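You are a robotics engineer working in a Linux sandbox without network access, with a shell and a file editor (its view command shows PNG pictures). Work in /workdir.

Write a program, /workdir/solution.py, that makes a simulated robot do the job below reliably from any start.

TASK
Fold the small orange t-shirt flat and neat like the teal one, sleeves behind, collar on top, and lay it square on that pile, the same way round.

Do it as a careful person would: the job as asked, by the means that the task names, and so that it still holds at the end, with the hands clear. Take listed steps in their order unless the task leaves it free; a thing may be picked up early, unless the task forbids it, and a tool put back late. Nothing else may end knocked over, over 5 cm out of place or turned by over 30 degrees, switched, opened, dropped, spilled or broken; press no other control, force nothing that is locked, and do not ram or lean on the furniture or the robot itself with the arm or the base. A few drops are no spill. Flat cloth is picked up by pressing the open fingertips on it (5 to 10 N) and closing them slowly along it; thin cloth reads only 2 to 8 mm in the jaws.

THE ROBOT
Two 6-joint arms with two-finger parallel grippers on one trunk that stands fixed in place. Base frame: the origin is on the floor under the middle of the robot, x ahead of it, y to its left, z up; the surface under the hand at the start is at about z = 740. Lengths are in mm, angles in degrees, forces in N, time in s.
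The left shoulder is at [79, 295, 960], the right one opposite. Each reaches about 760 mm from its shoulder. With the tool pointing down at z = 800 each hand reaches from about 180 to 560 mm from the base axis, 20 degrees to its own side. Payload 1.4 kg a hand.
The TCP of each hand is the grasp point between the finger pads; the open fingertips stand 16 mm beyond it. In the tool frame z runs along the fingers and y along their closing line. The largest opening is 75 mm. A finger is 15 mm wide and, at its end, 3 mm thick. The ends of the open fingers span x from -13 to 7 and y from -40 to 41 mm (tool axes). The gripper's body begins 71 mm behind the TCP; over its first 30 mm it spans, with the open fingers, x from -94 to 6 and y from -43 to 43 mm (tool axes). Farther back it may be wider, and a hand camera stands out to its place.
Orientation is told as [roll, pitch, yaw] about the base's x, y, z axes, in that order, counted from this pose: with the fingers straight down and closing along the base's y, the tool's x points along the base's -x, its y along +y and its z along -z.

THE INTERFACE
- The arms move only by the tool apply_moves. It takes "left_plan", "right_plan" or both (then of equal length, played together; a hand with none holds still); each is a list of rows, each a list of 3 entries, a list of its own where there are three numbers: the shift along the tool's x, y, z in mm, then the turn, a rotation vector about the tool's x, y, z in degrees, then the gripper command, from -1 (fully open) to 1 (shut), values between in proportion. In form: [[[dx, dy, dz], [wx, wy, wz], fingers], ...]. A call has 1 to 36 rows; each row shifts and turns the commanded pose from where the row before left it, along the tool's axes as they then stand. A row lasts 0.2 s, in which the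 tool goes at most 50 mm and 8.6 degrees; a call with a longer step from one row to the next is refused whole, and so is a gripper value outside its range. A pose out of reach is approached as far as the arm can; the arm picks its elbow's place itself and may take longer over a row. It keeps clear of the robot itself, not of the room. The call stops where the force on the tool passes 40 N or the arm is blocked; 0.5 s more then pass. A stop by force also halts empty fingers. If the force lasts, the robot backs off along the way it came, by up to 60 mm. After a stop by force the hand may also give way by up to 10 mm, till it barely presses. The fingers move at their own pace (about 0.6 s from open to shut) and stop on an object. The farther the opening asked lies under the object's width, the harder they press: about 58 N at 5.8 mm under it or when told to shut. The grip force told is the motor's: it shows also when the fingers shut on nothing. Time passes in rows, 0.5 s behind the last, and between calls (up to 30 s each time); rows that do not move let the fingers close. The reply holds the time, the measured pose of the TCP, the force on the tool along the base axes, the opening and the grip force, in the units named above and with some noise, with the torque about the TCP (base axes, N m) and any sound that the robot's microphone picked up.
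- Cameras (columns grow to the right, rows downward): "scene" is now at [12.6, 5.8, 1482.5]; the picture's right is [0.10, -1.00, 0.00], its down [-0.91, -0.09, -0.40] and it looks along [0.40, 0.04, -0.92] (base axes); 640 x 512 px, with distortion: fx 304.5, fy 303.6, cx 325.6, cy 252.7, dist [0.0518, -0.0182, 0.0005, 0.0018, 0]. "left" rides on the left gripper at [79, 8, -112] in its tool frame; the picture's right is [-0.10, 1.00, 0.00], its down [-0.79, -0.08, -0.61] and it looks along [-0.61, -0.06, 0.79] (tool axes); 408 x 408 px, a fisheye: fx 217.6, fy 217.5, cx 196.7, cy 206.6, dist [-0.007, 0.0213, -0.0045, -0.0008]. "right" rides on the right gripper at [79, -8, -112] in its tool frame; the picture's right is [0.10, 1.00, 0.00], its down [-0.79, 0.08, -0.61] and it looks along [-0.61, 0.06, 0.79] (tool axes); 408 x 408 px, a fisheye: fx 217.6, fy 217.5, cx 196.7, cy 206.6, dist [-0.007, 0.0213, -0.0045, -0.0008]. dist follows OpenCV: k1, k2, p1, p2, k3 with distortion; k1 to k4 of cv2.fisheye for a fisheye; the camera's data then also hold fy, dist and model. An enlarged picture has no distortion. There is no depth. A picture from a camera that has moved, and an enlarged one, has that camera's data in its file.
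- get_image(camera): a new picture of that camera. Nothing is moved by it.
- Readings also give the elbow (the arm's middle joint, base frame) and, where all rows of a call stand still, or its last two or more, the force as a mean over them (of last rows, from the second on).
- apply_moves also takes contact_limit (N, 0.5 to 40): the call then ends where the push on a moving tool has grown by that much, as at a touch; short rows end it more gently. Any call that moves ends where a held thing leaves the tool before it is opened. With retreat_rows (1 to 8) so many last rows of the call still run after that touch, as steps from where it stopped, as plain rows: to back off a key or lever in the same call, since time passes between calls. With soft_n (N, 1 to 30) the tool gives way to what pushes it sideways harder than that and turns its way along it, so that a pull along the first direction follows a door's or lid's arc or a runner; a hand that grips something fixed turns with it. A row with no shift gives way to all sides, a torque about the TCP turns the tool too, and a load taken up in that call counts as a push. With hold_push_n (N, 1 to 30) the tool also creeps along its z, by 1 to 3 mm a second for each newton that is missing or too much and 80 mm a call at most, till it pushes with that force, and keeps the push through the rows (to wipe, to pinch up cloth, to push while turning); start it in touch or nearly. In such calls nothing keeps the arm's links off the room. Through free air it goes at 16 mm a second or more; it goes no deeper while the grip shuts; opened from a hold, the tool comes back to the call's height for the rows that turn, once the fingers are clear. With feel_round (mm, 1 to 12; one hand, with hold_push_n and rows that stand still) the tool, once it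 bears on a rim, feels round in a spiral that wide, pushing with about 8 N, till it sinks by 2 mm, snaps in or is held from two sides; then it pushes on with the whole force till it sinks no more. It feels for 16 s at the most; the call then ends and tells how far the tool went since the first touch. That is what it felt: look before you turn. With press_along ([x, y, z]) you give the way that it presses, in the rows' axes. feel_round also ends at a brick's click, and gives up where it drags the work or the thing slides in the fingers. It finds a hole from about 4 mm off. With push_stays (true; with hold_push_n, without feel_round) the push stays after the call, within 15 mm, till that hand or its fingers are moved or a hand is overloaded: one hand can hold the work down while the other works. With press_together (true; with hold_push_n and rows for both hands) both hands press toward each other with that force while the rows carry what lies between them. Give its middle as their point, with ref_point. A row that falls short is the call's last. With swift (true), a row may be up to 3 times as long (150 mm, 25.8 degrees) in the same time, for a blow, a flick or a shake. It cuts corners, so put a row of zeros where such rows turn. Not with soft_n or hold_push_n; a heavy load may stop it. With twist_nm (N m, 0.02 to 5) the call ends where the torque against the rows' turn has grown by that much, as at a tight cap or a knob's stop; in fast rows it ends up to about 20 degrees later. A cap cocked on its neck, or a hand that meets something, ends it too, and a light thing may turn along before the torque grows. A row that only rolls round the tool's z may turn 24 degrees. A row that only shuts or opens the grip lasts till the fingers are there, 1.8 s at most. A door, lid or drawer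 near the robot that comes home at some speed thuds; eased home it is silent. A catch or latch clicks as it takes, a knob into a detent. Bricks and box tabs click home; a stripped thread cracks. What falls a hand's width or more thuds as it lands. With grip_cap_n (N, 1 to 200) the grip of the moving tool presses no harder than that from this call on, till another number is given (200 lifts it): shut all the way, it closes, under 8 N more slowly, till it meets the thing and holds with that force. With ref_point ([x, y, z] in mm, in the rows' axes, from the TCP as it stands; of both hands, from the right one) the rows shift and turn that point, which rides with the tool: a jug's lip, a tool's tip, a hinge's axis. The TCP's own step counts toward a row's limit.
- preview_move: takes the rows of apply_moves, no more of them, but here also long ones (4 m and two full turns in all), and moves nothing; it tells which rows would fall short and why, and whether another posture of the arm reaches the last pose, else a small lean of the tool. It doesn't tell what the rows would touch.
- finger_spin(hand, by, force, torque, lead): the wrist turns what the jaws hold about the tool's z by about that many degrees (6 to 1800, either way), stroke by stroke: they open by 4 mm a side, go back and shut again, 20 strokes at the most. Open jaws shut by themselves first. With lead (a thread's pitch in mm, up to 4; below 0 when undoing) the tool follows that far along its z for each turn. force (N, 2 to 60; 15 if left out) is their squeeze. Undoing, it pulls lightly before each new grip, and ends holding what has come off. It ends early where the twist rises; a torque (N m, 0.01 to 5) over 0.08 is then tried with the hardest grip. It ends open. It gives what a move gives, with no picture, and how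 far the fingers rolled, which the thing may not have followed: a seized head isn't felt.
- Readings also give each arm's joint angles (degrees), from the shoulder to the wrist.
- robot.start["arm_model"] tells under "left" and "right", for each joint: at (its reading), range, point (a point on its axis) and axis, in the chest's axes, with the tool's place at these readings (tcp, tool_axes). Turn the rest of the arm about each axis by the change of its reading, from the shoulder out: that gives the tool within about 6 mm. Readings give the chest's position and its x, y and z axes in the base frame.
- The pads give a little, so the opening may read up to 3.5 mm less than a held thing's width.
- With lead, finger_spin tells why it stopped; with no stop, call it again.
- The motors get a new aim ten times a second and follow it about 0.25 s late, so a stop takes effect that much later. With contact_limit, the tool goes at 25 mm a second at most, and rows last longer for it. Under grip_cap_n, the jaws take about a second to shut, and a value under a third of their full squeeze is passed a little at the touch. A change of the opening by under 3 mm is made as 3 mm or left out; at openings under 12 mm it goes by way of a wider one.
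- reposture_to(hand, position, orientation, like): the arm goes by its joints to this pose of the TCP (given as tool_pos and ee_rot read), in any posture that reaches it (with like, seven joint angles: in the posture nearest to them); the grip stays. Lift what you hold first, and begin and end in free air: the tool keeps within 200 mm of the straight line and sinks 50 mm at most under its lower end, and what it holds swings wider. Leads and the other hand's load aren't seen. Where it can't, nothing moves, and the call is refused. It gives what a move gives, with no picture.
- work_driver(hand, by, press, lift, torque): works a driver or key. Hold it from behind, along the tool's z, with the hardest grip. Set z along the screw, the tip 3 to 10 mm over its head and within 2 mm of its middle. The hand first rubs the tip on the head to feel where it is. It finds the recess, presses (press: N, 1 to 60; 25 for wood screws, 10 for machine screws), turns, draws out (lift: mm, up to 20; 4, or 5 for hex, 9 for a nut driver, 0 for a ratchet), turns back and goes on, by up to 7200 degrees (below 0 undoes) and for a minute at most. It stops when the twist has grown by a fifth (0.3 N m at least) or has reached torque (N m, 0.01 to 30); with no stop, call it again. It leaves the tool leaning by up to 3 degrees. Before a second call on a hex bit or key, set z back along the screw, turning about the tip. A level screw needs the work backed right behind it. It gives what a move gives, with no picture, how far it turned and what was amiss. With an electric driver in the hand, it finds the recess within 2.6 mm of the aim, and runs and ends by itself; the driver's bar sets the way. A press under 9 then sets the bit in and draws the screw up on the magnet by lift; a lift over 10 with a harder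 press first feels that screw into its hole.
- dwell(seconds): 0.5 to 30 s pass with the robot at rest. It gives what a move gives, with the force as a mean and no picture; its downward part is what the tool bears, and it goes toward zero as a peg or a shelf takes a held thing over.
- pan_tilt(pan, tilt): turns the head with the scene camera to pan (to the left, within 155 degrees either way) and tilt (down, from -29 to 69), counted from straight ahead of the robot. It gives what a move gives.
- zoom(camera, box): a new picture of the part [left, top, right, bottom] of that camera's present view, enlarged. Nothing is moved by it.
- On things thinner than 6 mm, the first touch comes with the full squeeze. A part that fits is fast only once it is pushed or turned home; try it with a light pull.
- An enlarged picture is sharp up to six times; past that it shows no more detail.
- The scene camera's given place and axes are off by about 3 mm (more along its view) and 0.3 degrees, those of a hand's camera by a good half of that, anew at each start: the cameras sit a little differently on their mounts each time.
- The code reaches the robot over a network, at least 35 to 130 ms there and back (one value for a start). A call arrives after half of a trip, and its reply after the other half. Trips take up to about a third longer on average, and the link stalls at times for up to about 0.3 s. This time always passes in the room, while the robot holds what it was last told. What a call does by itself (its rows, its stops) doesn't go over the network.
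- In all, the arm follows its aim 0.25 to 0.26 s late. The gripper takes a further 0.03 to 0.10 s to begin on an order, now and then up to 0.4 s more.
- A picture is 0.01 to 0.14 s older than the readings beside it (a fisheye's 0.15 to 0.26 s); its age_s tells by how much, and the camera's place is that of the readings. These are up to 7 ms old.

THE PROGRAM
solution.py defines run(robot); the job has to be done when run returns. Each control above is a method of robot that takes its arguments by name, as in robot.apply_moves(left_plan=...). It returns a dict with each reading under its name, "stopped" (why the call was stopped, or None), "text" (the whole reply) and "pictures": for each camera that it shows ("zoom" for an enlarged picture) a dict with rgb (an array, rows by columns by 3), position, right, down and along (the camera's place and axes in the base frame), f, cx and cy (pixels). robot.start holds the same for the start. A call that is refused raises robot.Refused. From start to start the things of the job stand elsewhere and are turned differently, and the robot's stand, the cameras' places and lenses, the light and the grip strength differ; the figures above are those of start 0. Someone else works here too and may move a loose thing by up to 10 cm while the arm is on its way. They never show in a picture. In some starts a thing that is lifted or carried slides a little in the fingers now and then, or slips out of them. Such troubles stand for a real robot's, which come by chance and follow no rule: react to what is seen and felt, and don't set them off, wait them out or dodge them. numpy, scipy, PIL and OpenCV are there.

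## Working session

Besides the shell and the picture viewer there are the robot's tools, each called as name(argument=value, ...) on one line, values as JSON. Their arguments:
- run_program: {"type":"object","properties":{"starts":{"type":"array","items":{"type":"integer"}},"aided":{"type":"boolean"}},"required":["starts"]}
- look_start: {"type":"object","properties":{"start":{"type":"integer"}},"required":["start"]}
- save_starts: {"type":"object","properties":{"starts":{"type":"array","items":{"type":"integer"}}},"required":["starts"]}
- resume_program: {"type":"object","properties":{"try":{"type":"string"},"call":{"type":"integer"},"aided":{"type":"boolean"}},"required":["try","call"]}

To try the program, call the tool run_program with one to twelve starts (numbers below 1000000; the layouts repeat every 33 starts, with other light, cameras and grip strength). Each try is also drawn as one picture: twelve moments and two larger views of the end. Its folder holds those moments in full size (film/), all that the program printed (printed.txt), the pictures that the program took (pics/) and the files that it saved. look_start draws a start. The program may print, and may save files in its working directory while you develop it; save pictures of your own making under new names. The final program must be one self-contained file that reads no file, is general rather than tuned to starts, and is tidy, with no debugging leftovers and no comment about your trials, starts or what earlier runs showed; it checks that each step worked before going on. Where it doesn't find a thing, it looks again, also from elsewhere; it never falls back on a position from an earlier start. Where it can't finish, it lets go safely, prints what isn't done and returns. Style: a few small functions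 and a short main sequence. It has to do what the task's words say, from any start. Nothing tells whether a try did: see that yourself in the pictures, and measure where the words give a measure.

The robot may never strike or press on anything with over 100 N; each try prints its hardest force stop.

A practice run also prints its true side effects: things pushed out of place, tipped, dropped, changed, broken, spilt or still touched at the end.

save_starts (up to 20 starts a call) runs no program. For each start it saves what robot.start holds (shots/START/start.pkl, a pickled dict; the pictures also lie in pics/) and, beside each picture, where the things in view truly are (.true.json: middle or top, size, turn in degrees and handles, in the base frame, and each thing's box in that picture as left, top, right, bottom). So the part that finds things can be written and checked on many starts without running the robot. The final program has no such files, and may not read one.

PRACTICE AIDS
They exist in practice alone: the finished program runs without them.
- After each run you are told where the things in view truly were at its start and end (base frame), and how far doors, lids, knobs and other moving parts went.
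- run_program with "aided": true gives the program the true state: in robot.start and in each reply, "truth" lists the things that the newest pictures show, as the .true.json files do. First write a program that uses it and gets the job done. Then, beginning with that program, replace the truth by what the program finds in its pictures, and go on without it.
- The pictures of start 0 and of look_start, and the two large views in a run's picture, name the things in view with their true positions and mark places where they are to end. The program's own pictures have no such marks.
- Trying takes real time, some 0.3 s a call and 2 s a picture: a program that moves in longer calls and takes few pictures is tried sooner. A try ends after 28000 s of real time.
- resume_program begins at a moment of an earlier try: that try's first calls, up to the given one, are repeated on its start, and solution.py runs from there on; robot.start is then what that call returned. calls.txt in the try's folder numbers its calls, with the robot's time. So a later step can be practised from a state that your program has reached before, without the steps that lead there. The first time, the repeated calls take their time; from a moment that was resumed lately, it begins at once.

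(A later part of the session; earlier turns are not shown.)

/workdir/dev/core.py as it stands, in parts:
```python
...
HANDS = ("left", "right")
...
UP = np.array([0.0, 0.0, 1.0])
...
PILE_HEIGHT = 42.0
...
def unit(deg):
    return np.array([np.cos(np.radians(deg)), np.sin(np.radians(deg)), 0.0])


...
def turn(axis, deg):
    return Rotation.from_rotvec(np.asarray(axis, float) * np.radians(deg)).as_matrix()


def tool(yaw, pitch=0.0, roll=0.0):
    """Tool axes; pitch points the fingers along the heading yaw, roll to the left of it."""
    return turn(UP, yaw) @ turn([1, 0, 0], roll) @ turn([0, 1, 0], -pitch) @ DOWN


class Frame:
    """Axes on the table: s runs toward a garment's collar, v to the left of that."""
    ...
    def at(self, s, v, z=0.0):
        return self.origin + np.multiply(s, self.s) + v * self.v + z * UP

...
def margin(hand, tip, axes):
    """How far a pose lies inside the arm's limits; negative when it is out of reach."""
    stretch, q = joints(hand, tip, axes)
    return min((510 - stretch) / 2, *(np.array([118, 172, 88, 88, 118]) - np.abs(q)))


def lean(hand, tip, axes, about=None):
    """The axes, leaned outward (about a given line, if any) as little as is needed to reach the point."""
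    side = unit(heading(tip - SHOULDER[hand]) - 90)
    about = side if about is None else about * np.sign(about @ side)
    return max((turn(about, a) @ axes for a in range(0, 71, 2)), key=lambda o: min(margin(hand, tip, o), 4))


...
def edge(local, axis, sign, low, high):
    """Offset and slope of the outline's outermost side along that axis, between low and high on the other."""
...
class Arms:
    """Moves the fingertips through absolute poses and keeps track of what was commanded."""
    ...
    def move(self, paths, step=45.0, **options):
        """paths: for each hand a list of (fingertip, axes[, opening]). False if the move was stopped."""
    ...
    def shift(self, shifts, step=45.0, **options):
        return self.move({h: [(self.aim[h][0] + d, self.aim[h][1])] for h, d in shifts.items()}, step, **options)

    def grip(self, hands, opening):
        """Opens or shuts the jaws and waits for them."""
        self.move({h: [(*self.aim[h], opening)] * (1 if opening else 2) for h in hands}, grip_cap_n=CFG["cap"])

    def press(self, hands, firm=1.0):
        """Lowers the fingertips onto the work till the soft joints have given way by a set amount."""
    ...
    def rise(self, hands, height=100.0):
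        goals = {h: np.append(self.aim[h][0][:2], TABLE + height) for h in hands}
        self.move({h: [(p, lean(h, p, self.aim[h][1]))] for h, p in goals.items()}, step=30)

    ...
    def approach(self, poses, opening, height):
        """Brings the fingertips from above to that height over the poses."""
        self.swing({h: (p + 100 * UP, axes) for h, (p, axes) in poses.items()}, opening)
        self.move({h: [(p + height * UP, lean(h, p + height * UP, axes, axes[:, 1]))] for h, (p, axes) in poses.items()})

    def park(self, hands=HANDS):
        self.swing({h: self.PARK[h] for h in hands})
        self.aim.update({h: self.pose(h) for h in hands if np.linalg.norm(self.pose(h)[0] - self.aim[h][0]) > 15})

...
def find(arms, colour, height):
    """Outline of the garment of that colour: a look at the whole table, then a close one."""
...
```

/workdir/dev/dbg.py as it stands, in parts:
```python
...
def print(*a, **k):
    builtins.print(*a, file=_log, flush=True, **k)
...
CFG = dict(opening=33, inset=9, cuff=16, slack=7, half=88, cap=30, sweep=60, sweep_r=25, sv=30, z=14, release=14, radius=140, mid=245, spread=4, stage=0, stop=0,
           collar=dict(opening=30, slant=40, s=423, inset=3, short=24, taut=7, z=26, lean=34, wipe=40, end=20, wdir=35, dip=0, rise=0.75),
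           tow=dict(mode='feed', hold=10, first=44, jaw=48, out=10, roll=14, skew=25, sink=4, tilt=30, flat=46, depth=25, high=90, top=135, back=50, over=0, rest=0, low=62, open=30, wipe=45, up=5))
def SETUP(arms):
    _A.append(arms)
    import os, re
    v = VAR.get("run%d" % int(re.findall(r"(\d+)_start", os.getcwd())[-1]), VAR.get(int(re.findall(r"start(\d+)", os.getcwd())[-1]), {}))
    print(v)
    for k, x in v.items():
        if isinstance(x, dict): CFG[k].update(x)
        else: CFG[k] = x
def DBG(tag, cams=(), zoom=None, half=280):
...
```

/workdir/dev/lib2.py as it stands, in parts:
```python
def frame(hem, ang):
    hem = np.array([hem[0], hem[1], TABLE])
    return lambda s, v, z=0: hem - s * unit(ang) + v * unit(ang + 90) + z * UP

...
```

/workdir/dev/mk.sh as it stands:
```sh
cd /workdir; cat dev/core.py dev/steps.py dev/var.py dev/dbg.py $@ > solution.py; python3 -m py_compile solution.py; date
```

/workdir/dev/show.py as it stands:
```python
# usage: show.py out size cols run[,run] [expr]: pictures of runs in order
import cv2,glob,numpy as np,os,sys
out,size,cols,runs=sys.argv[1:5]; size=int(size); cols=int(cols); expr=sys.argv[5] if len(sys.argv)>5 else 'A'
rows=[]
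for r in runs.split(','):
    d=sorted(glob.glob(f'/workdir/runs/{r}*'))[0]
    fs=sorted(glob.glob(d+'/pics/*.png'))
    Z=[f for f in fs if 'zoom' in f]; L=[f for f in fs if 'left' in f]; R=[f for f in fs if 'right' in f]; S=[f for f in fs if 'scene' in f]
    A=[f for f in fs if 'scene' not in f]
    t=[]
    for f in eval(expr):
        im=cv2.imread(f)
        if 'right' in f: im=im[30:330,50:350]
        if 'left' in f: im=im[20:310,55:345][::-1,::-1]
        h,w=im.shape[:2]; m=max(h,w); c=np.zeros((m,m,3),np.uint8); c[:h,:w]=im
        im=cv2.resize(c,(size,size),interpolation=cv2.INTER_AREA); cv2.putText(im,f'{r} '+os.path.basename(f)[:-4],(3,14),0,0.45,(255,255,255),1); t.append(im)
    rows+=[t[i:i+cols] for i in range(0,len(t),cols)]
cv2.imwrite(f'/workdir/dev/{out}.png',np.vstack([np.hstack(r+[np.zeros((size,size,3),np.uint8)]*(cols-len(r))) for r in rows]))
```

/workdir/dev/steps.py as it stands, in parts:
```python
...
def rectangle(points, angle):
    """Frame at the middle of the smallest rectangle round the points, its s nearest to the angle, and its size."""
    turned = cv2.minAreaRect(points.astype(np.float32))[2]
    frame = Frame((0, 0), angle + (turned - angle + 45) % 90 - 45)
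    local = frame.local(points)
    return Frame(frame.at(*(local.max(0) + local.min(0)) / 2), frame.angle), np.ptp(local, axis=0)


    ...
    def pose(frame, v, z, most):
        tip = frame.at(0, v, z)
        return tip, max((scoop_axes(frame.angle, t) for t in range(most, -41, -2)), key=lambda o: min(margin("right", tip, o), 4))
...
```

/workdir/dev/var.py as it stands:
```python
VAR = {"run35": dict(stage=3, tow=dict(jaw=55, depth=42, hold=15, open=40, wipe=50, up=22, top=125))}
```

View /workdir/dev/a.png

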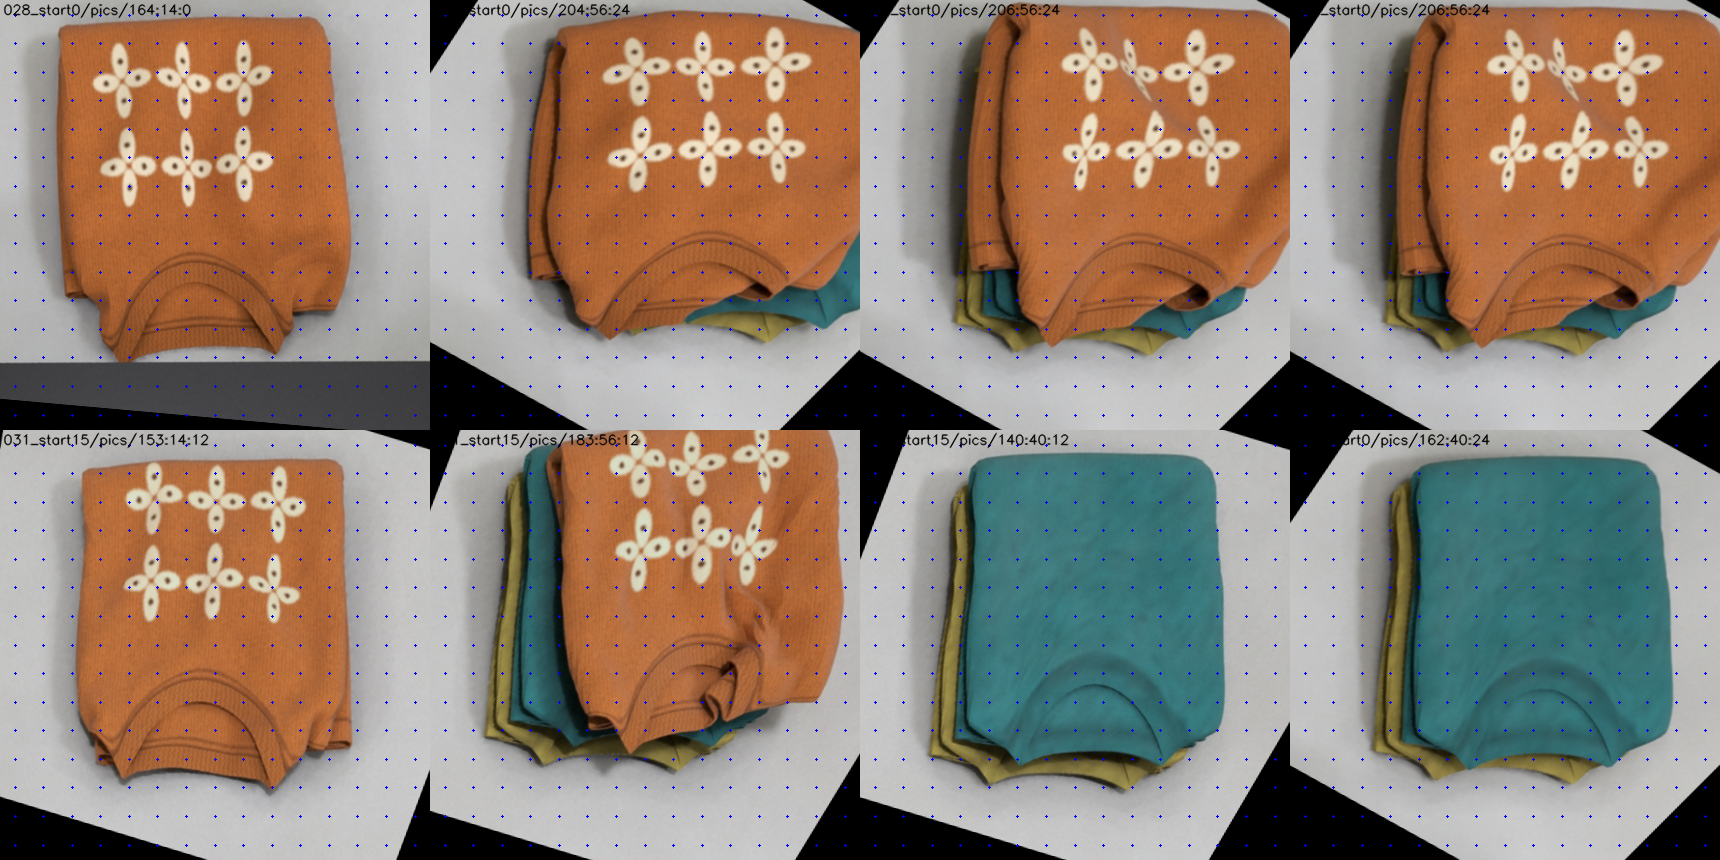

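```bash
cd /workdir/runs; for r in 012 013 014 015 016 017 018 019 020 021 022 023 024 025 026 027; do echo "== $r"; head -c 420 ${r}_start0/log.txt | cut -c1-150 | head -4; ls ${r}_start0/pics | grep -c png; done; cat ../dev/exp_t1.py
```

```text
== 012
{}
strip frame [ 343. -187.] 89.9 v+ [88. 91.] v- [-88. -90.] ext [  1. -91.] [444.  91.]
pressed t=112/497 | l [399 524 862] e[-1  4  2] F[-1 -1 -1] w75.0 | r [ 348 -156  742] e[ 8  0 14] F[0 0 7] w32.5
lifted t=115/527 | l [399 524 862] e[-1  4  2] F[-2 -2  0] w75.0 | r [ 343 -158  756] e[ 3 -2 -2] F[ 1  1 -1] w3.8
17
== 013
{}
strip frame [ 343. -187.] 89.9 v+ [88. 91.] v- [-88. -90.] ext [  1. -91.] [444.  91.]
down -5 t=110/8 | l [399 523 862] e[-1  3  2] F[-1 -2  0] w75.0 | r [ 344 -193  754] e[ 4 -3  7] F[-2 -1  3] w39.5
  stopped: stopped in row 6 (right hand): the force on the tool passed its limit at 40 N (the readings are from after the stop); th []
18
== 014
{}
pile [ 444. -382.  740.] 25.0 [218. 190.] box [348. 133. 740.] 88.8982925415039 [226. 196.]
down 4 t=145/223 | l [351 159 749] e[ 2 -4  7] F[-1  0  3] w0.0 | r [342  15 767] e[-1 -3 16] F[-2 -6 10] w54.2
under t=147/239 | l [351 159 748] e[ 2 -4  6] F[0 1 2] w0.0 | r [346  56 770] e[ 2 -9  0] F[ 0 -4  4] w54.5
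28
== 015
{}
pile [ 444. -382.  740.] 25.0 [218. 190.] box [348. 133. 740.] 88.8982925415039 [226. 196.]
  stopped: None ["right hand out of reach, approached as far as the arm can: row 1 (row 1: the arm would meet the robot's body; short by 36.0 mm and 0
  stopped: None ["right hand out of reach, approached as far as the arm can: row 1 (row 1: the arm would meet the robot's body; short by 7.0 mm and 0.
28
== 016
{}
pile [ 444. -382.  740.] 25.0 [218. 190.] box [348. 133. 740.] 88.8982925415039 [226. 196.]
down 4 t=145/63 | l [351 159 748] e[ 2 -4  6] F[0 0 2] w0.0 | r [341  15 767] e[-2 -3 16] F[-3 -6  9] w54.2
  stopped: stopped in row 9 (right hand): the force on the tool passed its limit at 40 N (the readings are from after the stop); th []
27
== 017
{}
pile [ 444. -382.  740.] 25.0 [218. 190.] box [348. 133. 740.] 88.8982925415039 [226. 196.]
down 4 t=145/53 | l [351 159 749] e[ 2 -4  7] F[-1  0  3] w0.0 | r [342  15 767] e[-2 -3 16] F[-2 -6 10] w54.2
  stopped: stopped in row 8 (right hand): the force on the tool passed its limit at 40 N (the readings are from after the stop); th []
27
== 018
{}
pile [ 444. -382.  740.] 25.0 [218. 190.] box [348. 133. 740.] 88.8982925415039 [226. 196.]
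down 4 t=145/57 | l [351 159 748] e[ 2 -4  6] F[ 0 -1  2] w0.0 | r [342  15 767] e[-2 -3 16] F[-3 -6 10] w54.2
in -22 t=146/63 | l [351 159 748] e[ 2 -4  6] F[0 0 2] w0.0 | r [342  14 769] e[-2 -3 -4] F[ 1  0 -1] w54.5
27
== 019
{}
pile [ 444. -382.  740.] 25.0 [218. 190.] box [348. 133. 740.] 88.8982925415039 [226. 196.]
down 4 t=145/59 | l [351 159 748] e[ 2 -4  6] F[-1  0  2] w0.0 | r [341  15 767] e[-2 -3 16] F[-2 -7 10] w54.2
in -22 t=146/65 | l [351 159 748] e[ 2 -4  6] F[0 0 2] w0.0 | r [342  15 769] e[-2 -3 -4] F[ 1  1 -1] w54.5
27
== 020
{}
strip frame [ 343. -187.] 89.9 v+ [88. 91.] v- [-88. -90.] ext [  1. -91.] [444.  91.]
pressed t=107/21 | l [342 225 741] e[ 2  2 13] F[ 0  0 10] w32.5
lifted t=110/55 | l [335 228 753] e[-6  5 -5] F[ 0 -1 -1] w1.8
12
== 021
{}
strip frame [ 343. -187.] 89.9 v+ [88. 91.] v- [-88. -90.] ext [  1. -91.] [444.  91.]
pressed t=106/23 | l [342 215 743] e[ 2  2 13] F[0 0 9] w51.5
lifted t=111/84 | l [335 212 753] e[-5 -1 -5] F[ 1 -2 -1] w3.0
12
== 022
{}
down 5 t=146/92 | l [351 159 748] e[ 2 -3  6] F[-1  0  3] w0.0 | r [274  14 768] e[-1 -5 17] F[ -1 -11  15] w54.2
in -22 t=147/102 | l [351 159 748] e[ 2 -3  6] F[0 0 3] w0.0 | r [273  15 770] e[-2 -4 -4] F[ 2  0 -1] w54.5
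in -10 t=148/115 | l [351 159 748] e[ 2 -3  6] F[0 0 2] w0.0 | r [270  23 771] e[-5 -8 -6] F[-1  0  0] w54.5
22
== 023
{}
down 4 t=145/88 | l [351 159 748] e[ 2 -3  6] F[-1  0  3] w0.0 | r [341  14 767] e[-2 -3 16] F[-2 -5 10] w54.2
in -22 t=146/99 | l [351 159 748] e[ 2 -3  6] F[0 0 3] w0.0 | r [342  15 769] e[-1 -3 -4] F[ 2  0 -1] w54.5
in -10 t=148/109 | l [351 159 748] e[ 2 -3  6] F[0 0 2] w0.0 | r [339  23 769] e[-5 -7 -7] F[-1 -1  0] w54.5
22
== 024
{}
strip frame [ 343. -187.] 89.9 v+ [88. 91.] v- [-88. -90.] ext [  1. -91.] [444.  91.]
  stopped: None ['left hand out of reach, approached as far as the arm can: row 25 (row 25: the arm would meet the other arm; short by 10.0 mm and 2.0
  stopped: None ['left
11
== 025
{}
strip frame [ 343. -187.] 89.9 v+ [88. 91.] v- [-88. -90.] ext [  1. -91.] [444.  91.]
pressed t=109/22 | l [345 193 742] e[2 0 9] F[0 1 6] w0.0 | r [ 351 -137  743] e[8 0 9] F[-1 -1  4] w0.0
slid t=113/53 | l [609  12 746] e[ 7  2 12] F[-4  2  4] w0.0 | r [277   3 744] e[ 9 -7 11] F[-1 -2  5] w0.0
19
== 026
{}
765 -140 -72 [(265, "robot's body"), (265, "robot's body"), (270, "robot's body")]
765 -140 -90 [(255, "robot's body"), (255, "robot's body"), (255, "robot's body")]
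765 -140 -105 [(245, "robot's body"), (240, "robot's body"), (235, "robot's body")]
1
== 027
{}
strip frame [227. -10.] 5.3 v+ [84. 91.] v- [-87. -89.] ext [  2. -89.] [440.  90.]
pressed {'left': [-11.0, 7.0], 'right': [-3.0, -12.0]} t=130/187 | l [629  90 747] e[ 7 -2 21] F[-1  0  2] w33.0 | r [642 -35 760] e[ 3  8 22] F[-1  0
pressed {'left': [1.0, -2.0], 'right': [-1.0, -12.0]} t=135/261 | l [618  95 746] e[ 7 -4 20] F[0 0 1] w33.0 | r [640 -44 760] e[ 4 11 22] F[1 0 3] w3
19

import os
RUN = int(re.findall(r"(\d+)_start", os.getcwd())[-1])

def scoop2(arms, hand, spot, towards, depth, hold=None, tilt=50, opening=55):
    d = unit(towards)
    options = [(tool(towards - 90, 0, tilt), 1), (tool(towards + 90, 0, -tilt), -1)]
    axes, k = max(options, key=lambda o: margin(hand, spot, o[0]))
    lower = lambda a, z: spot + a * d + z * UP + k * (opening / 2 + 3) * axes[:, 1] + 3 * axes[:, 0]
    other = HANDS[hand == "left"]
    if hold is not None:
        o = tool(heading(hold - SHOULDER[other]), 10)
        arms.approach({other: (hold, o)}, 0, 40)
        arms.move({other: [(hold + 2 * UP, lean(other, hold, o))]}, step=8)
    arms.approach({hand: (lower(-22, 0), axes)}, opening, 15)
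    arms.move({hand: [(lower(-22, -12), axes)]}, step=8)
    floor = arms.pose(hand)[0][2] - lower(0, 0)[2]
    DBG("down %.0f" % floor)
    lift = np.zeros(3)
    for a in (-22, -10, 2, depth / 2 + 1, depth):
        goal = lower(a, floor + 6)
        arms.move({hand: [(goal + lift, axes)]}, step=8)
        lift += 0.6 * (goal - arms.pose(hand)[0]) * UP
        DBG("in %.0f" % a)
    DBG("under", cams=[hand])
    arms.grip([hand], 0)
    DBG("shut", cams=[hand])
    if hold is not None:
        arms.rise([other]); arms.park([other])
    return axes, k

def reachable(hand, tip, axes, about):
    for a, b in sorted(((a, b) for a in range(-60, 71, 3) for b in range(-40, 41, 5)), key=lambda t: abs(t[0]) + 2 * abs(t[1])):
        o = turn(UP, b) @ turn(about, a) @ axes
        if margin(hand, tip, o) > 4:
            return o
    return axes

def run(robot):
    arms = Arms(robot)
    SETUP(arms)
    pile, size = rectangle(find(arms, "teal", 36), 0)
    box, dims = rectangle(find(arms, "orange", 14), 90)
    print("pile", pile.origin.round(), round(pile.angle, 1), size.round(), "box", box.origin.round(), box.angle, dims.round())
    H = "right"
    V = [dict(depth=25, tilt=50, drag=50), dict(depth=25, tilt=5, drag=50)][RUN % 2]
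    axes, k = scoop2(arms, H, box.at(-dims[0] / 2, 0), box.angle, V["depth"], box.at(30, 0))
    if arms.width(H) < 1.5: return
    tip = arms.aim[H][0]
    up = tip + box.s * 60; up[2] = 1030
    hang = tool(box.angle - 90, 0, V["tilt"])
    arms.move({H: [(tip + (up - tip) * .4, axes), (up, reachable(H, up, hang, box.v))]}, step=20)
    first = pile.at(-size[0] / 2 - V["drag"], 0, 290)
    arms.swing({H: (first, reachable(H, first, tool(pile.angle - 90, 0, V["tilt"]), pile.v))})
    arms.swing({"left": (np.array([480.0, 0, 880]), tool(-88, 50))}, 75)
    DBG("above", cams=["left", "right"], zoom=pile.origin, half=230)
    L = 205
    last = pile.at(size[0] / 2 - 20, 0, 42 + 25)
    for t in np.linspace(0, 1, 7)[1:]:
        a = t * np.pi / 2
        p = first + (last - first) * np.array([1, 1, 0]) * (0.5 * t + 0.5 * np.sin(a)) + UP * (last - first)[2] * (0.5 * t + 0.5 * (1 - np.cos(a)))
        arms.move({H: [(p, reachable(H, p, tool(pile.angle - 90, 0, V["tilt"] * (1 - t) - 10 * t), pile.v))]}, step=20)
        DBG("lay", cams=["left"], zoom=pile.origin, half=200)
    arms.grip([H], 30)
    DBG("open", cams=["left"], zoom=pile.origin, half=200)
    p = arms.aim[H][0] + pile.s * 45
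    arms.move({H: [(p, reachable(H, p, arms.aim[H][1], pile.v))]}, step=15)
    arms.rise([H], 140); arms.park([H])
    arms.picture("left")
    arms.park(["left"])
    box, dims = rectangle(find(arms, "orange", 56), pile.angle)
    print("final", pile.local(box.origin).round(), round(box.angle - pile.angle, 1), dims.round())
```

```bash
cd /workdir/dev; python3 show.py a 280 6 018_start0 "A[1:25:2]"; cp a.png b.png; python3 show.py a 280 6 023_start0 "A[:18]"; python3 -c "
import cv2,numpy as np
cv2.imwrite('a.png',np.vstack([cv2.imread('b.png'),cv2.imread('a.png')]))"
```

```text
(no output)
```

View /workdir/dev/a.png

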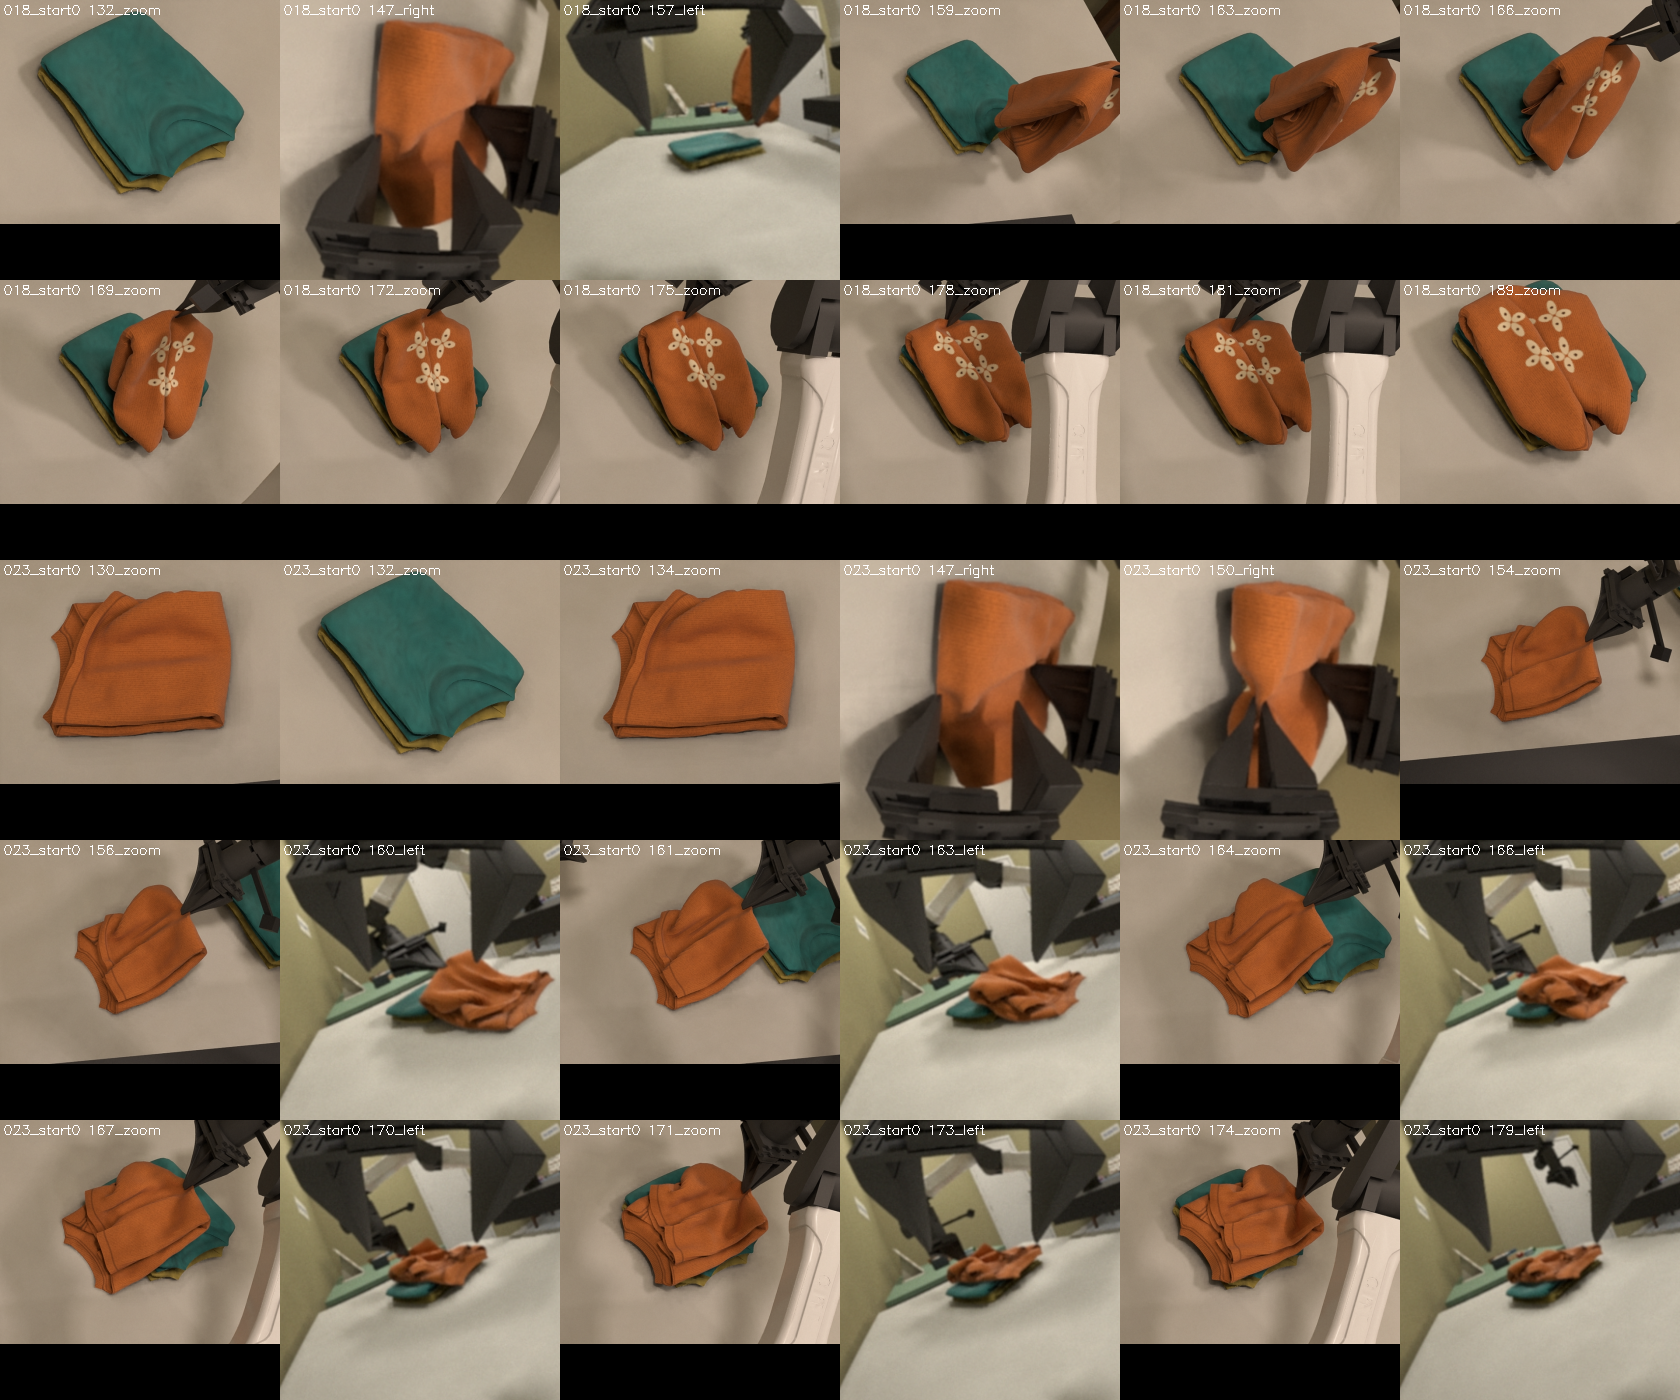

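```bash
cd /workdir/dev; nproc; cat > t7.py <<'EOF'
from core import *
import json
def best(hand, p, angle, side, lo, hi):
    # lean about the closing line (tips inward) and a tilt along s
    res=[]
    for a in range(lo,hi+1,3):
        for b in range(-20,31,5):
            o = turn(unit(angle-90), b) @ tool(angle - side*90, a)
            if margin(hand,p,o)>=5: res.append((abs(a-34)+1.5*abs(b),a,b))
    return min(res) if res else None
for ang in (-25,0,12,25):
    print('heading',ang)
    for y in (-200,-250,-300,-350,-400):
        row=[]
        for x in (320,360,400,440,480,550):
            f=Frame((x,y),ang); out=''
            for hand,side in (('left',1),('right',-1)):
                r=[best(hand,f.at(s,side*75,z),ang,side,-10 if side<0 else 20,60) for s,z in ((-130,250),(0,180),(105,60))]
                out+= ' --/-- ' if None in r else ' %2d/%-3d'%max(r)[1:]
            row.append(out)
        print(y,'|'.join(row))
EOF
python3 t7.py
```

```text
2
heading -25
-200  35/15  35/0  | 35/25  35/0  | 35/30  35/0  | --/--  35/0  | --/--  35/0  | --/--  38/0  
-250  35/25  26/5  | 41/30  35/0  | --/--  35/0  | --/--  35/0  | --/--  35/0  | --/--  35/5  
-300  53/30  20/20 | --/--  23/5  | --/--  32/0  | --/--  35/0  | --/--  35/0  | --/--  35/10 
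-350  --/--   8/20 | --/--  17/10 | --/--  26/5  | --/--  29/0  | --/--  35/0  | --/--  35/15 
-400  --/--  -1/10 | --/--   8/5  | --/--  26/10 | --/--  26/5  | --/--  29/5  | --/--  35/20 
heading 0
-200  35/0   17/15 | 35/0   26/10 | 47/0   29/5  | 59/0   35/5  | 41/25  35/5  | --/--  32/20 
-250  35/0    8/20 | 44/0   11/10 | 56/0   23/10 | 59/10  23/5  | 50/30  32/10 | --/--  35/25 
-300  47/0   -1/15 | 56/0    8/10 | 59/10   8/5  | 59/25  14/5  | --/--  17/5  | --/--  29/25 
-350  59/0   --/-- | 59/15  -4/0  | 59/30  -1/0  | --/--   2/0  | --/--   2/0  | --/--  29/30 
-400  59/25  --/-- | --/--  --/-- | --/--  --/-- | --/--  -10/0  | --/--  17/15 | --/--  20/30 
heading 12
-200  35/0    8/15 | 35/0   14/10 | 35/0   14/5  | 41/0   17/5  | 53/0   17/5  | 59/20  35/30 
-250  35/0   -4/10 | 35/0    2/5  | 41/0    8/5  | 50/0   11/5  | 59/5   11/5  | --/--  29/30 
-300  38/0   --/-- | 41/0   -10/0  | 50/0   -7/0  | 59/0   -4/0  | 59/20  -1/0  | --/--  14/25 
-350  47/0   --/-- | 53/0   --/-- | 59/5   --/-- | 59/25  --/-- | --/--  --/-- | --/--  --/-- 
-400  59/0   --/-- | 59/15  --/-- | --/--  --/-- | --/--  --/-- | --/--  --/-- | --/--  --/-- 
heading 25
-200  35/0   -7/5  | 35/0   -4/0  | 35/0    2/0  | 35/0    2/0  | 38/0   20/15 | 56/0   17/30 
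-250  35/0   --/-- | 38/0   --/-- | 38/0   --/-- | 41/0   --/-- | 47/0   --/-- | 59/10  --/-- 
-300  44/0   --/-- | 47/0   --/-- | 50/0   --/-- | 50/0   --/-- | 53/0   --/-- | --/--  --/-- 
-350  56/0   --/-- | 56/0   --/-- | 59/0   --/-- | 59/-10 --/-- | --/--  --/-- | --/--  --/-- 
-400  --/--  --/-- | --/--  --/-- | --/--  --/-- | --/--  --/-- | --/--  --/-- | --/--  --/-- 
```

```bash
cd /workdir/dev; cat > t7.py <<'EOF'
from core import *
import json
def best(hand, p, angle, side, lo, hi, flip):
    res=[]
    for a in range(lo,hi+1,3):
        for b in range(-20,31,5):
            o = turn(unit(angle-90), b) @ tool(angle - side*90, a) @ turn(UP, 180*flip)
            if margin(hand,p,o)>=5: res.append((abs(a-34)+1.5*abs(b),a,b))
    return min(res) if res else None
for ang in (-25,0,12,25):
    print('heading',ang)
    for y in (-200,-250,-300,-350,-400):
        row=[]
        for x in (320,360,400,440,480,550):
            f=Frame((x,y),ang); out=''
            for hand,side in (('right',-1),):
                r=[best(hand,f.at(s,side*75,z),ang,side,-10 if side<0 else 20,60,1) for s,z in ((-130,250),(0,180),(105,60))]
                out+= ' --/-- ' if None in r else ' %2d/%-3d'%max(r)[1:]
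            row.append(out)
        print(y,'|'.join(row))
for y in (10,60):
  f=Frame((325,y),0)
  for flip in (0,1):
    print(y,flip,[best('right',f.at(s,-75,z),0,-1,-10,60,flip) for s,z in ((105,5),(0,180),(-100,280))], [best('left',f.at(s,75,z),0,1,-10,60,flip) for s,z in ((105,5),(0,180),(-100,280))])
EOF
python3 t7.py
```

```text
heading -25
-200  --/-- | 35/0  | 35/0  | 35/0  | 35/0  | 35/0  
-250  --/-- | 20/10 | 35/0  | 35/0  | 35/0  | 35/5  
-300  --/-- | 20/15 | 26/0  | 35/0  | 35/0  | 35/10 
-350  -1/15 | 17/10 | 29/5  | 35/0  | 29/0  | 26/15 
-400   2/5  | 20/10 | 23/5  | 32/5  | 32/10 | 29/25 
heading 0
-200   8/20 | 26/10 | 35/5  | 29/0  | 35/10 | 26/25 
-250   2/15 | 17/10 | 29/10 | 26/5  | 35/15 | 26/30 
-300  -1/5  |  8/5  | 14/5  | 17/5  | 32/20 | 17/30 
-350  -1/0  |  2/0  |  2/0  | 11/5  | 20/20 |  8/30 
-400   2/0  |  2/0  | -1/0  | 17/15 | 11/20 | -1/30 
heading 12
-200   5/10 | 20/10 | 26/10 | 29/10 | 29/20 | 14/30 
-250   2/5  |  8/5  | 11/5  | 20/10 | 23/20 |  8/30 
-300  -1/0  |  2/0  |  2/0  |  8/5  |  8/15 |  2/30 
-350   2/0  |  2/0  | -1/0  |  8/10 |  2/15 | -4/30 
-400  -1/0  | -1/0  | -1/0  | -7/5  |  2/20 | -10/30 
heading 25
-200   5/5  |  2/0  |  2/0  | 20/15 | 11/20 | -4/30 
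-250  -1/0  |  2/0  |  2/0  | 11/10 |  2/15 | -4/30 
-300   2/0  |  2/0  | -1/0  | -1/5  | -1/15 | -7/30 
-350  -1/0  | -1/0  | -1/0  | -4/5  | -7/15 | -10/30 
-400  -1/0  | -4/0  | -4/0  | -10/5  | -10/15 | --/-- 
10 0 [(1.0, 35, 0), (1.0, 35, 0), (1.0, 35, 0)] [(1.0, 35, 0), (1.0, 35, 0), (1.0, 35, 0)]
10 1 [(1.0, 35, 0), (4.0, 38, 0), None] [(1.0, 35, 0), (1.0, 35, 0), (29.5, 56, -5)]
60 0 [(1.0, 35, 0), (1.0, 35, 0), (1.0, 35, 0)] [(1.0, 35, 0), (1.0, 35, 0), (1.0, 35, 0)]
60 1 [(47.5, 44, 25), None, None] [(1.0, 35, 0), (1.0, 35, 0), (1.0, 35, 0)]
```

```bash
cd /workdir/dev; cat > exp_two.py <<'EOF'

def look_box(arms):
    pile, size = rectangle(find(arms, "teal", 36), 0)
    print("pile", pile.origin.round(), round(pile.angle, 1), size.round())
    return pile, size

def drag_pile(arms, pile, goal):
    path = []
    for t in np.linspace(0, 1, 6):
        p = pile.origin + t * (goal.origin - pile.origin) + 42 * UP
        o = tool(pile.angle + t * (goal.angle - pile.angle))
        path.append((p, lean("right", p, o, o[:, 1])))
    arms.approach({"right": path[0]}, 75, 25)
    arms.shift({"right": UP * (path[0][0][2] - 14 - arms.aim["right"][0][2])}, step=10)
    DBG("on pile", cams=["right"])
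    arms.move({"right": [(p - 14 * UP, o) for p, o in path[1:]]}, step=15)
    DBG("dragged", cams=["right"])
    arms.rise(["right"], 150)
    arms.park(["right"])

def carry_axes(hand, p, angle, leans):
    side = 1 if hand == "left" else -1
    options = [(abs(a - leans[hand]) + abs(b) + abs(c), turn(unit(angle - 90), b) @ tool(angle - side * (90 - c), a))
               for a in range(leans[hand] - 12, leans[hand] + 13, 3) for b in range(0, 31, 5) for c in (0, 10, 20)]
    return min(options, key=lambda o: o[0] + 20 * max(0, 4 - margin(hand, p, o[1])))[1]

def carry(arms, box, size, points, pile, psize):
    V = CFG["two"]
    opening = V["opening"]
    local = box.local(points)
    far = edge(local, 0, 1, -70, 70)
    spots = {}
    for hand, side in (("left", 1), ("right", -1)):
        v = edge(local, 1, side, 30, 95)(95) - side * V["inset"]
        spots[hand] = np.array([far(v) + V["out"] - opening / 2, v])
    leans = dict(left=38, right=25)
    poses = {}
    for h, sp in spots.items():
        o = carry_axes(h, box.at(*sp), box.angle, leans)
        poses[h] = (box.at(*sp) + 3 * o[:, 0], o)
    arms.approach(poses, opening, 35)
    arms.shift({h: (p - arms.pose(h)[0]) * [1, 1, 0] for h, (p, _) in poses.items()})
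    arms.press(HANDS)
    DBG("pressed", cams=HANDS, zoom=box.origin, half=170)
    arms.grip(HANDS, 0)
    DBG("shut", cams=HANDS)
    span = (spots["left"][1] - spots["right"][1]) / 2 + V["taut"]
    mid = np.mean(list(spots.values()), 0)
    L = size[0] - 10
    def go(frame, way, leans, **k):
        paths = {}
        for h, side in (("left", 1), ("right", -1)):
            paths[h] = []
            for s, z in way:
                p = frame.at(s, side * span, z)
                o = carry_axes(h, p, frame.angle, leans)
                paths[h].append((p + 3 * o[:, 0], o))
        arms.move(paths, **k)
    start = Frame(box.at(*mid), box.angle)
    go(start, [(0, 20), (-15, 70), (-50, 130)], leans, step=25)
    DBG("half up", zoom=box.origin, half=220)
    go(start, [(-100, 190), (-140, 240), (-150, L + 75)], leans, step=25)
    DBG("up", zoom=box.origin, half=260, cams=HANDS)
    end = Frame(pile.at(psize[0] / 2 - 12, 0), pile.angle)
    leans = dict(left=46, right=16)
    go(end, [(-L - V["before"], L + 75)], leans, step=25)
    go(end, [(-L - V["before"], L + 42 - 25)], leans, step=25)
    DBG("above", zoom=pile.origin, half=260, cams=HANDS)
    way = []
    for t in np.linspace(0, 1, 9)[1:]:
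        a = t * np.pi / 2; k = V["round"]
        way.append((-(L + V["before"]) * (1 - ((1 - k) * t + k * np.sin(a))), V["z"] + (L + 17 - V["z"]) * ((1 - k) * (1 - t) + k * np.cos(a))))
    for i in range(0, 8, 2):
        go(end, way[i:i + 2], leans, step=20)
        DBG("lay", zoom=pile.origin, half=200)
    DBG("down", cams=HANDS)
    arms.grip(HANDS, 24)
    arms.move({h: [(arms.aim[h][0] + side * 35 * end.v + 12 * end.s + 12 * UP, arms.aim[h][1])] for h, side in (("left", 1), ("right", -1))}, step=12)
    DBG("free", cams=HANDS)
    arms.rise(HANDS, 170)
    arms.park()

def push_back(arms, pile, goal):
    d = pile.local(goal.origin)
    s = np.clip(-d[0] / abs(d[1]) * 95, -70, 70)
    path = []
    for t in np.linspace(0, 1, 6):
        f = Frame(pile.origin + t * (goal.origin - pile.origin), pile.angle + t * (goal.angle - pile.angle))
        p = f.at(s, 100, 12)
        o = max((tool(f.angle - 90, a) for a in range(30, -1, -5)), key=lambda o: min(margin("right", p, o), 4))
        path.append((p + 3 * o[:, 0], o))
    first = (path[0][0] + 35 * pile.v, path[0][1])
    arms.approach({"right": first}, 75, 0)
    DBG("beside", cams=["right"], zoom=pile.origin, half=200)
    arms.move({"right": path}, step=12)
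    DBG("pushed", cams=["right"], zoom=goal.origin, half=200)
    arms.shift({"right": 30 * goal.v})
    arms.rise(["right"], 150)
    arms.park(["right"])

def final(arms, pile):
    points = find(arms, "orange", PILE_HEIGHT + 18)
    box, size = rectangle(points, pile.angle)
    print("final", pile.local(box.origin).round(), round(box.angle - pile.angle, 1), size.round())

def run(robot):
    arms = Arms(robot)
    CFG["two"] = dict(opening=33, out=5, inset=15, taut=3, before=15, round=0.5, z=58)
    SETUP(arms)
    arms.park()
    home, psize = look_box(arms)
    drag_pile(arms, home, Frame((390, -240), 6))
    pile, psize = look_box(arms)
    points = find(arms, "orange", 14)
    box, size = rectangle(points, 0)
    print("box", box.origin.round(), box.angle, size)
    carry(arms, box, size, points, pile, psize)
    final(arms, pile)
    push_back(arms, pile, Frame(pile.at(60, -120), pile.angle))
    final(arms, pile)
EOF
echo 'VAR = {}' > var.py; bash mk.sh dev/exp_two.py; sed -n 108,120p ../runs/031_start15/calls.txt | cut -c1-150
```

```text
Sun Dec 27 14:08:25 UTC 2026
108 151.4 s apply_moves
109 151.4 s get_image
110 151.5 s get_image
111 151.6 s zoom
112 152.6 s apply_moves
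113 153.8 s apply_moves
114 155.0 s apply_moves
115 160.6 s apply_moves
116 160.6 s get_image
117 160.7 s zoom
118 160.8 s get_image
119 161.0 s zoom
120 165.8 s apply_moves
```

resume_program(try="031_start15", call=115)

```text
start 15: the program ran to its end; ended at 234 s after 67 calls; force stops 0; side effects: child pile was pushed out of place; picture: runs/036_start15/film.png
truly, at the start (base frame, mm): small orange t-shirt middle [520.0, 131.0, 742.0], its own corners (two of the hem, then the upper outer ends) [[713.0, 341.0, 742.0], [781.0, 15.0, 742.0], [459.0, -140.0, 743.0], [356.0, 355.0, 743.0]], the middle of its top edge [321.0, 90.0, 742.0], 100% lying open; folded teal t-shirt middle [552.0, -340.0, 771.0], turned 101.0 degrees; folded yellow t-shirt middle [539.0, -341.0, 750.0], turned 99.0 degrees
truly, at the end (base frame, mm): small orange t-shirt middle [499.0, -346.0, 795.0], its own corners (two of the hem, then the upper outer ends) [[409.0, -407.0, 797.0], [375.0, -310.0, 796.0], [456.0, -360.0, 788.0], [541.0, -418.0, 793.0]], the middle of its top edge [394.0, -347.0, 791.0], 29% lying open
```

```bash
cd /workdir/dev; cat ../runs/036_start15/log.txt; python3 show.py a 280 6 036_start15 "A"
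```

```text
{}
pile [ 540. -336.  740.] 11.9 [218. 189.]
on pile t=168/755 | r [ 544 -339  780] e[ 3 -3 12] F[-2  0  3] w74.9
dragged t=172/762 | r [ 412 -246  776] e[22 -6  8] F[4 0 6] w75.1
pile [ 413. -247.  740.] 7.6 [218. 186.]
box [314.   7. 740.] 0.0 [230. 189.]
pressed t=185/805 | l [415  79 747] e[ 8  4 16] F[-2  2 10] w32.9 | r [419 -71 747] e[ 3  2 16] F[-2 -2  7] w32.0
shut t=188/838 | l [422  77 747] e[15  2 16] F[-2  2  8] w4.0 | r [422 -67 747] e[ 5  7 16] F[ 0 -1  6] w5.6
half up t=190/864 | l [369  85 866] e[ 5  1 -3] F[ 1 -1 -1] w3.8 | r [365 -74 867] e[ 0  3 -1] F[ 0  0 -1] w5.4
up t=193/895 | l [ 269   85 1028] e[ 4  1 -6] F[ 0  0 -1] w3.8 | r [ 264  -76 1030] e[ 0  1 -3] F[-2 -1 -3] w5.4
above t=198/939 | l [ 274 -188  970] e[ 8 -2 -5] F[ 1 -4  1] w3.8 | r [ 286 -343  978] e[-1  3  2] F[0 1 0] w5.4
lay t=200/960 | l [ 342 -176  949] e[3 0 4] F[-1  0 -1] w3.8 | r [ 355 -333  945] e[-6  3 -2] F[-2  2 -1] w5.4
lay t=201/978 | l [ 407 -166  906] e[1 1 2] F[-2  0 -1] w3.8 | r [ 424 -323  903] e[-4  4 -3] F[-4  2 -1] w5.4
lay t=203/1004 | l [ 462 -161  856] e[ 1 -2  3] F[-2  0 -1] w3.8 | r [ 478 -317  854] e[-4  2  1] F[-4  2  0] w5.4
lay t=204/1026 | l [ 501 -157  803] e[ 2 -2  7] F[-4  1 -1] w3.8 | r [ 516 -313  798] e[-5  2  1] F[-4  0  1] w5.4
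down t=204/1028 | l [ 501 -157  803] e[ 2 -2  7] F[-4  1 -1] w3.8 | r [ 516 -313  798] e[-5  2  1] F[-4  0  1] w5.4
free t=212/1104 | l [ 510 -113  798] e[  3   5 -10] F[ 3 -2  0] w23.8 | r [ 535 -347  810] e[-2  0  1] F[-4  1  0] w24.5
final [-2.  2.] -6.4 [223. 222.]
  !! margin right [ 348. -117.  851.] 375.0 [  24.  101.   65.  -18. -120.]
  stopped: None ['right hand out of reach, approached as far as the arm can: row 16 (row 16: joint 6 at its end (1 is at the shoulder); short by 10.0 mm and 1.0 degrees)']
beside t=224/1125 | r [ 354 -117  754] e[6 0 3] F[ 0 -1  1] w75.1
pushed t=228/1190 | r [ 429 -255  758] e[1 8 8] F[-3  1  3] w75.1
final [ 52. -98.] 2.6 [226. 222.]
```

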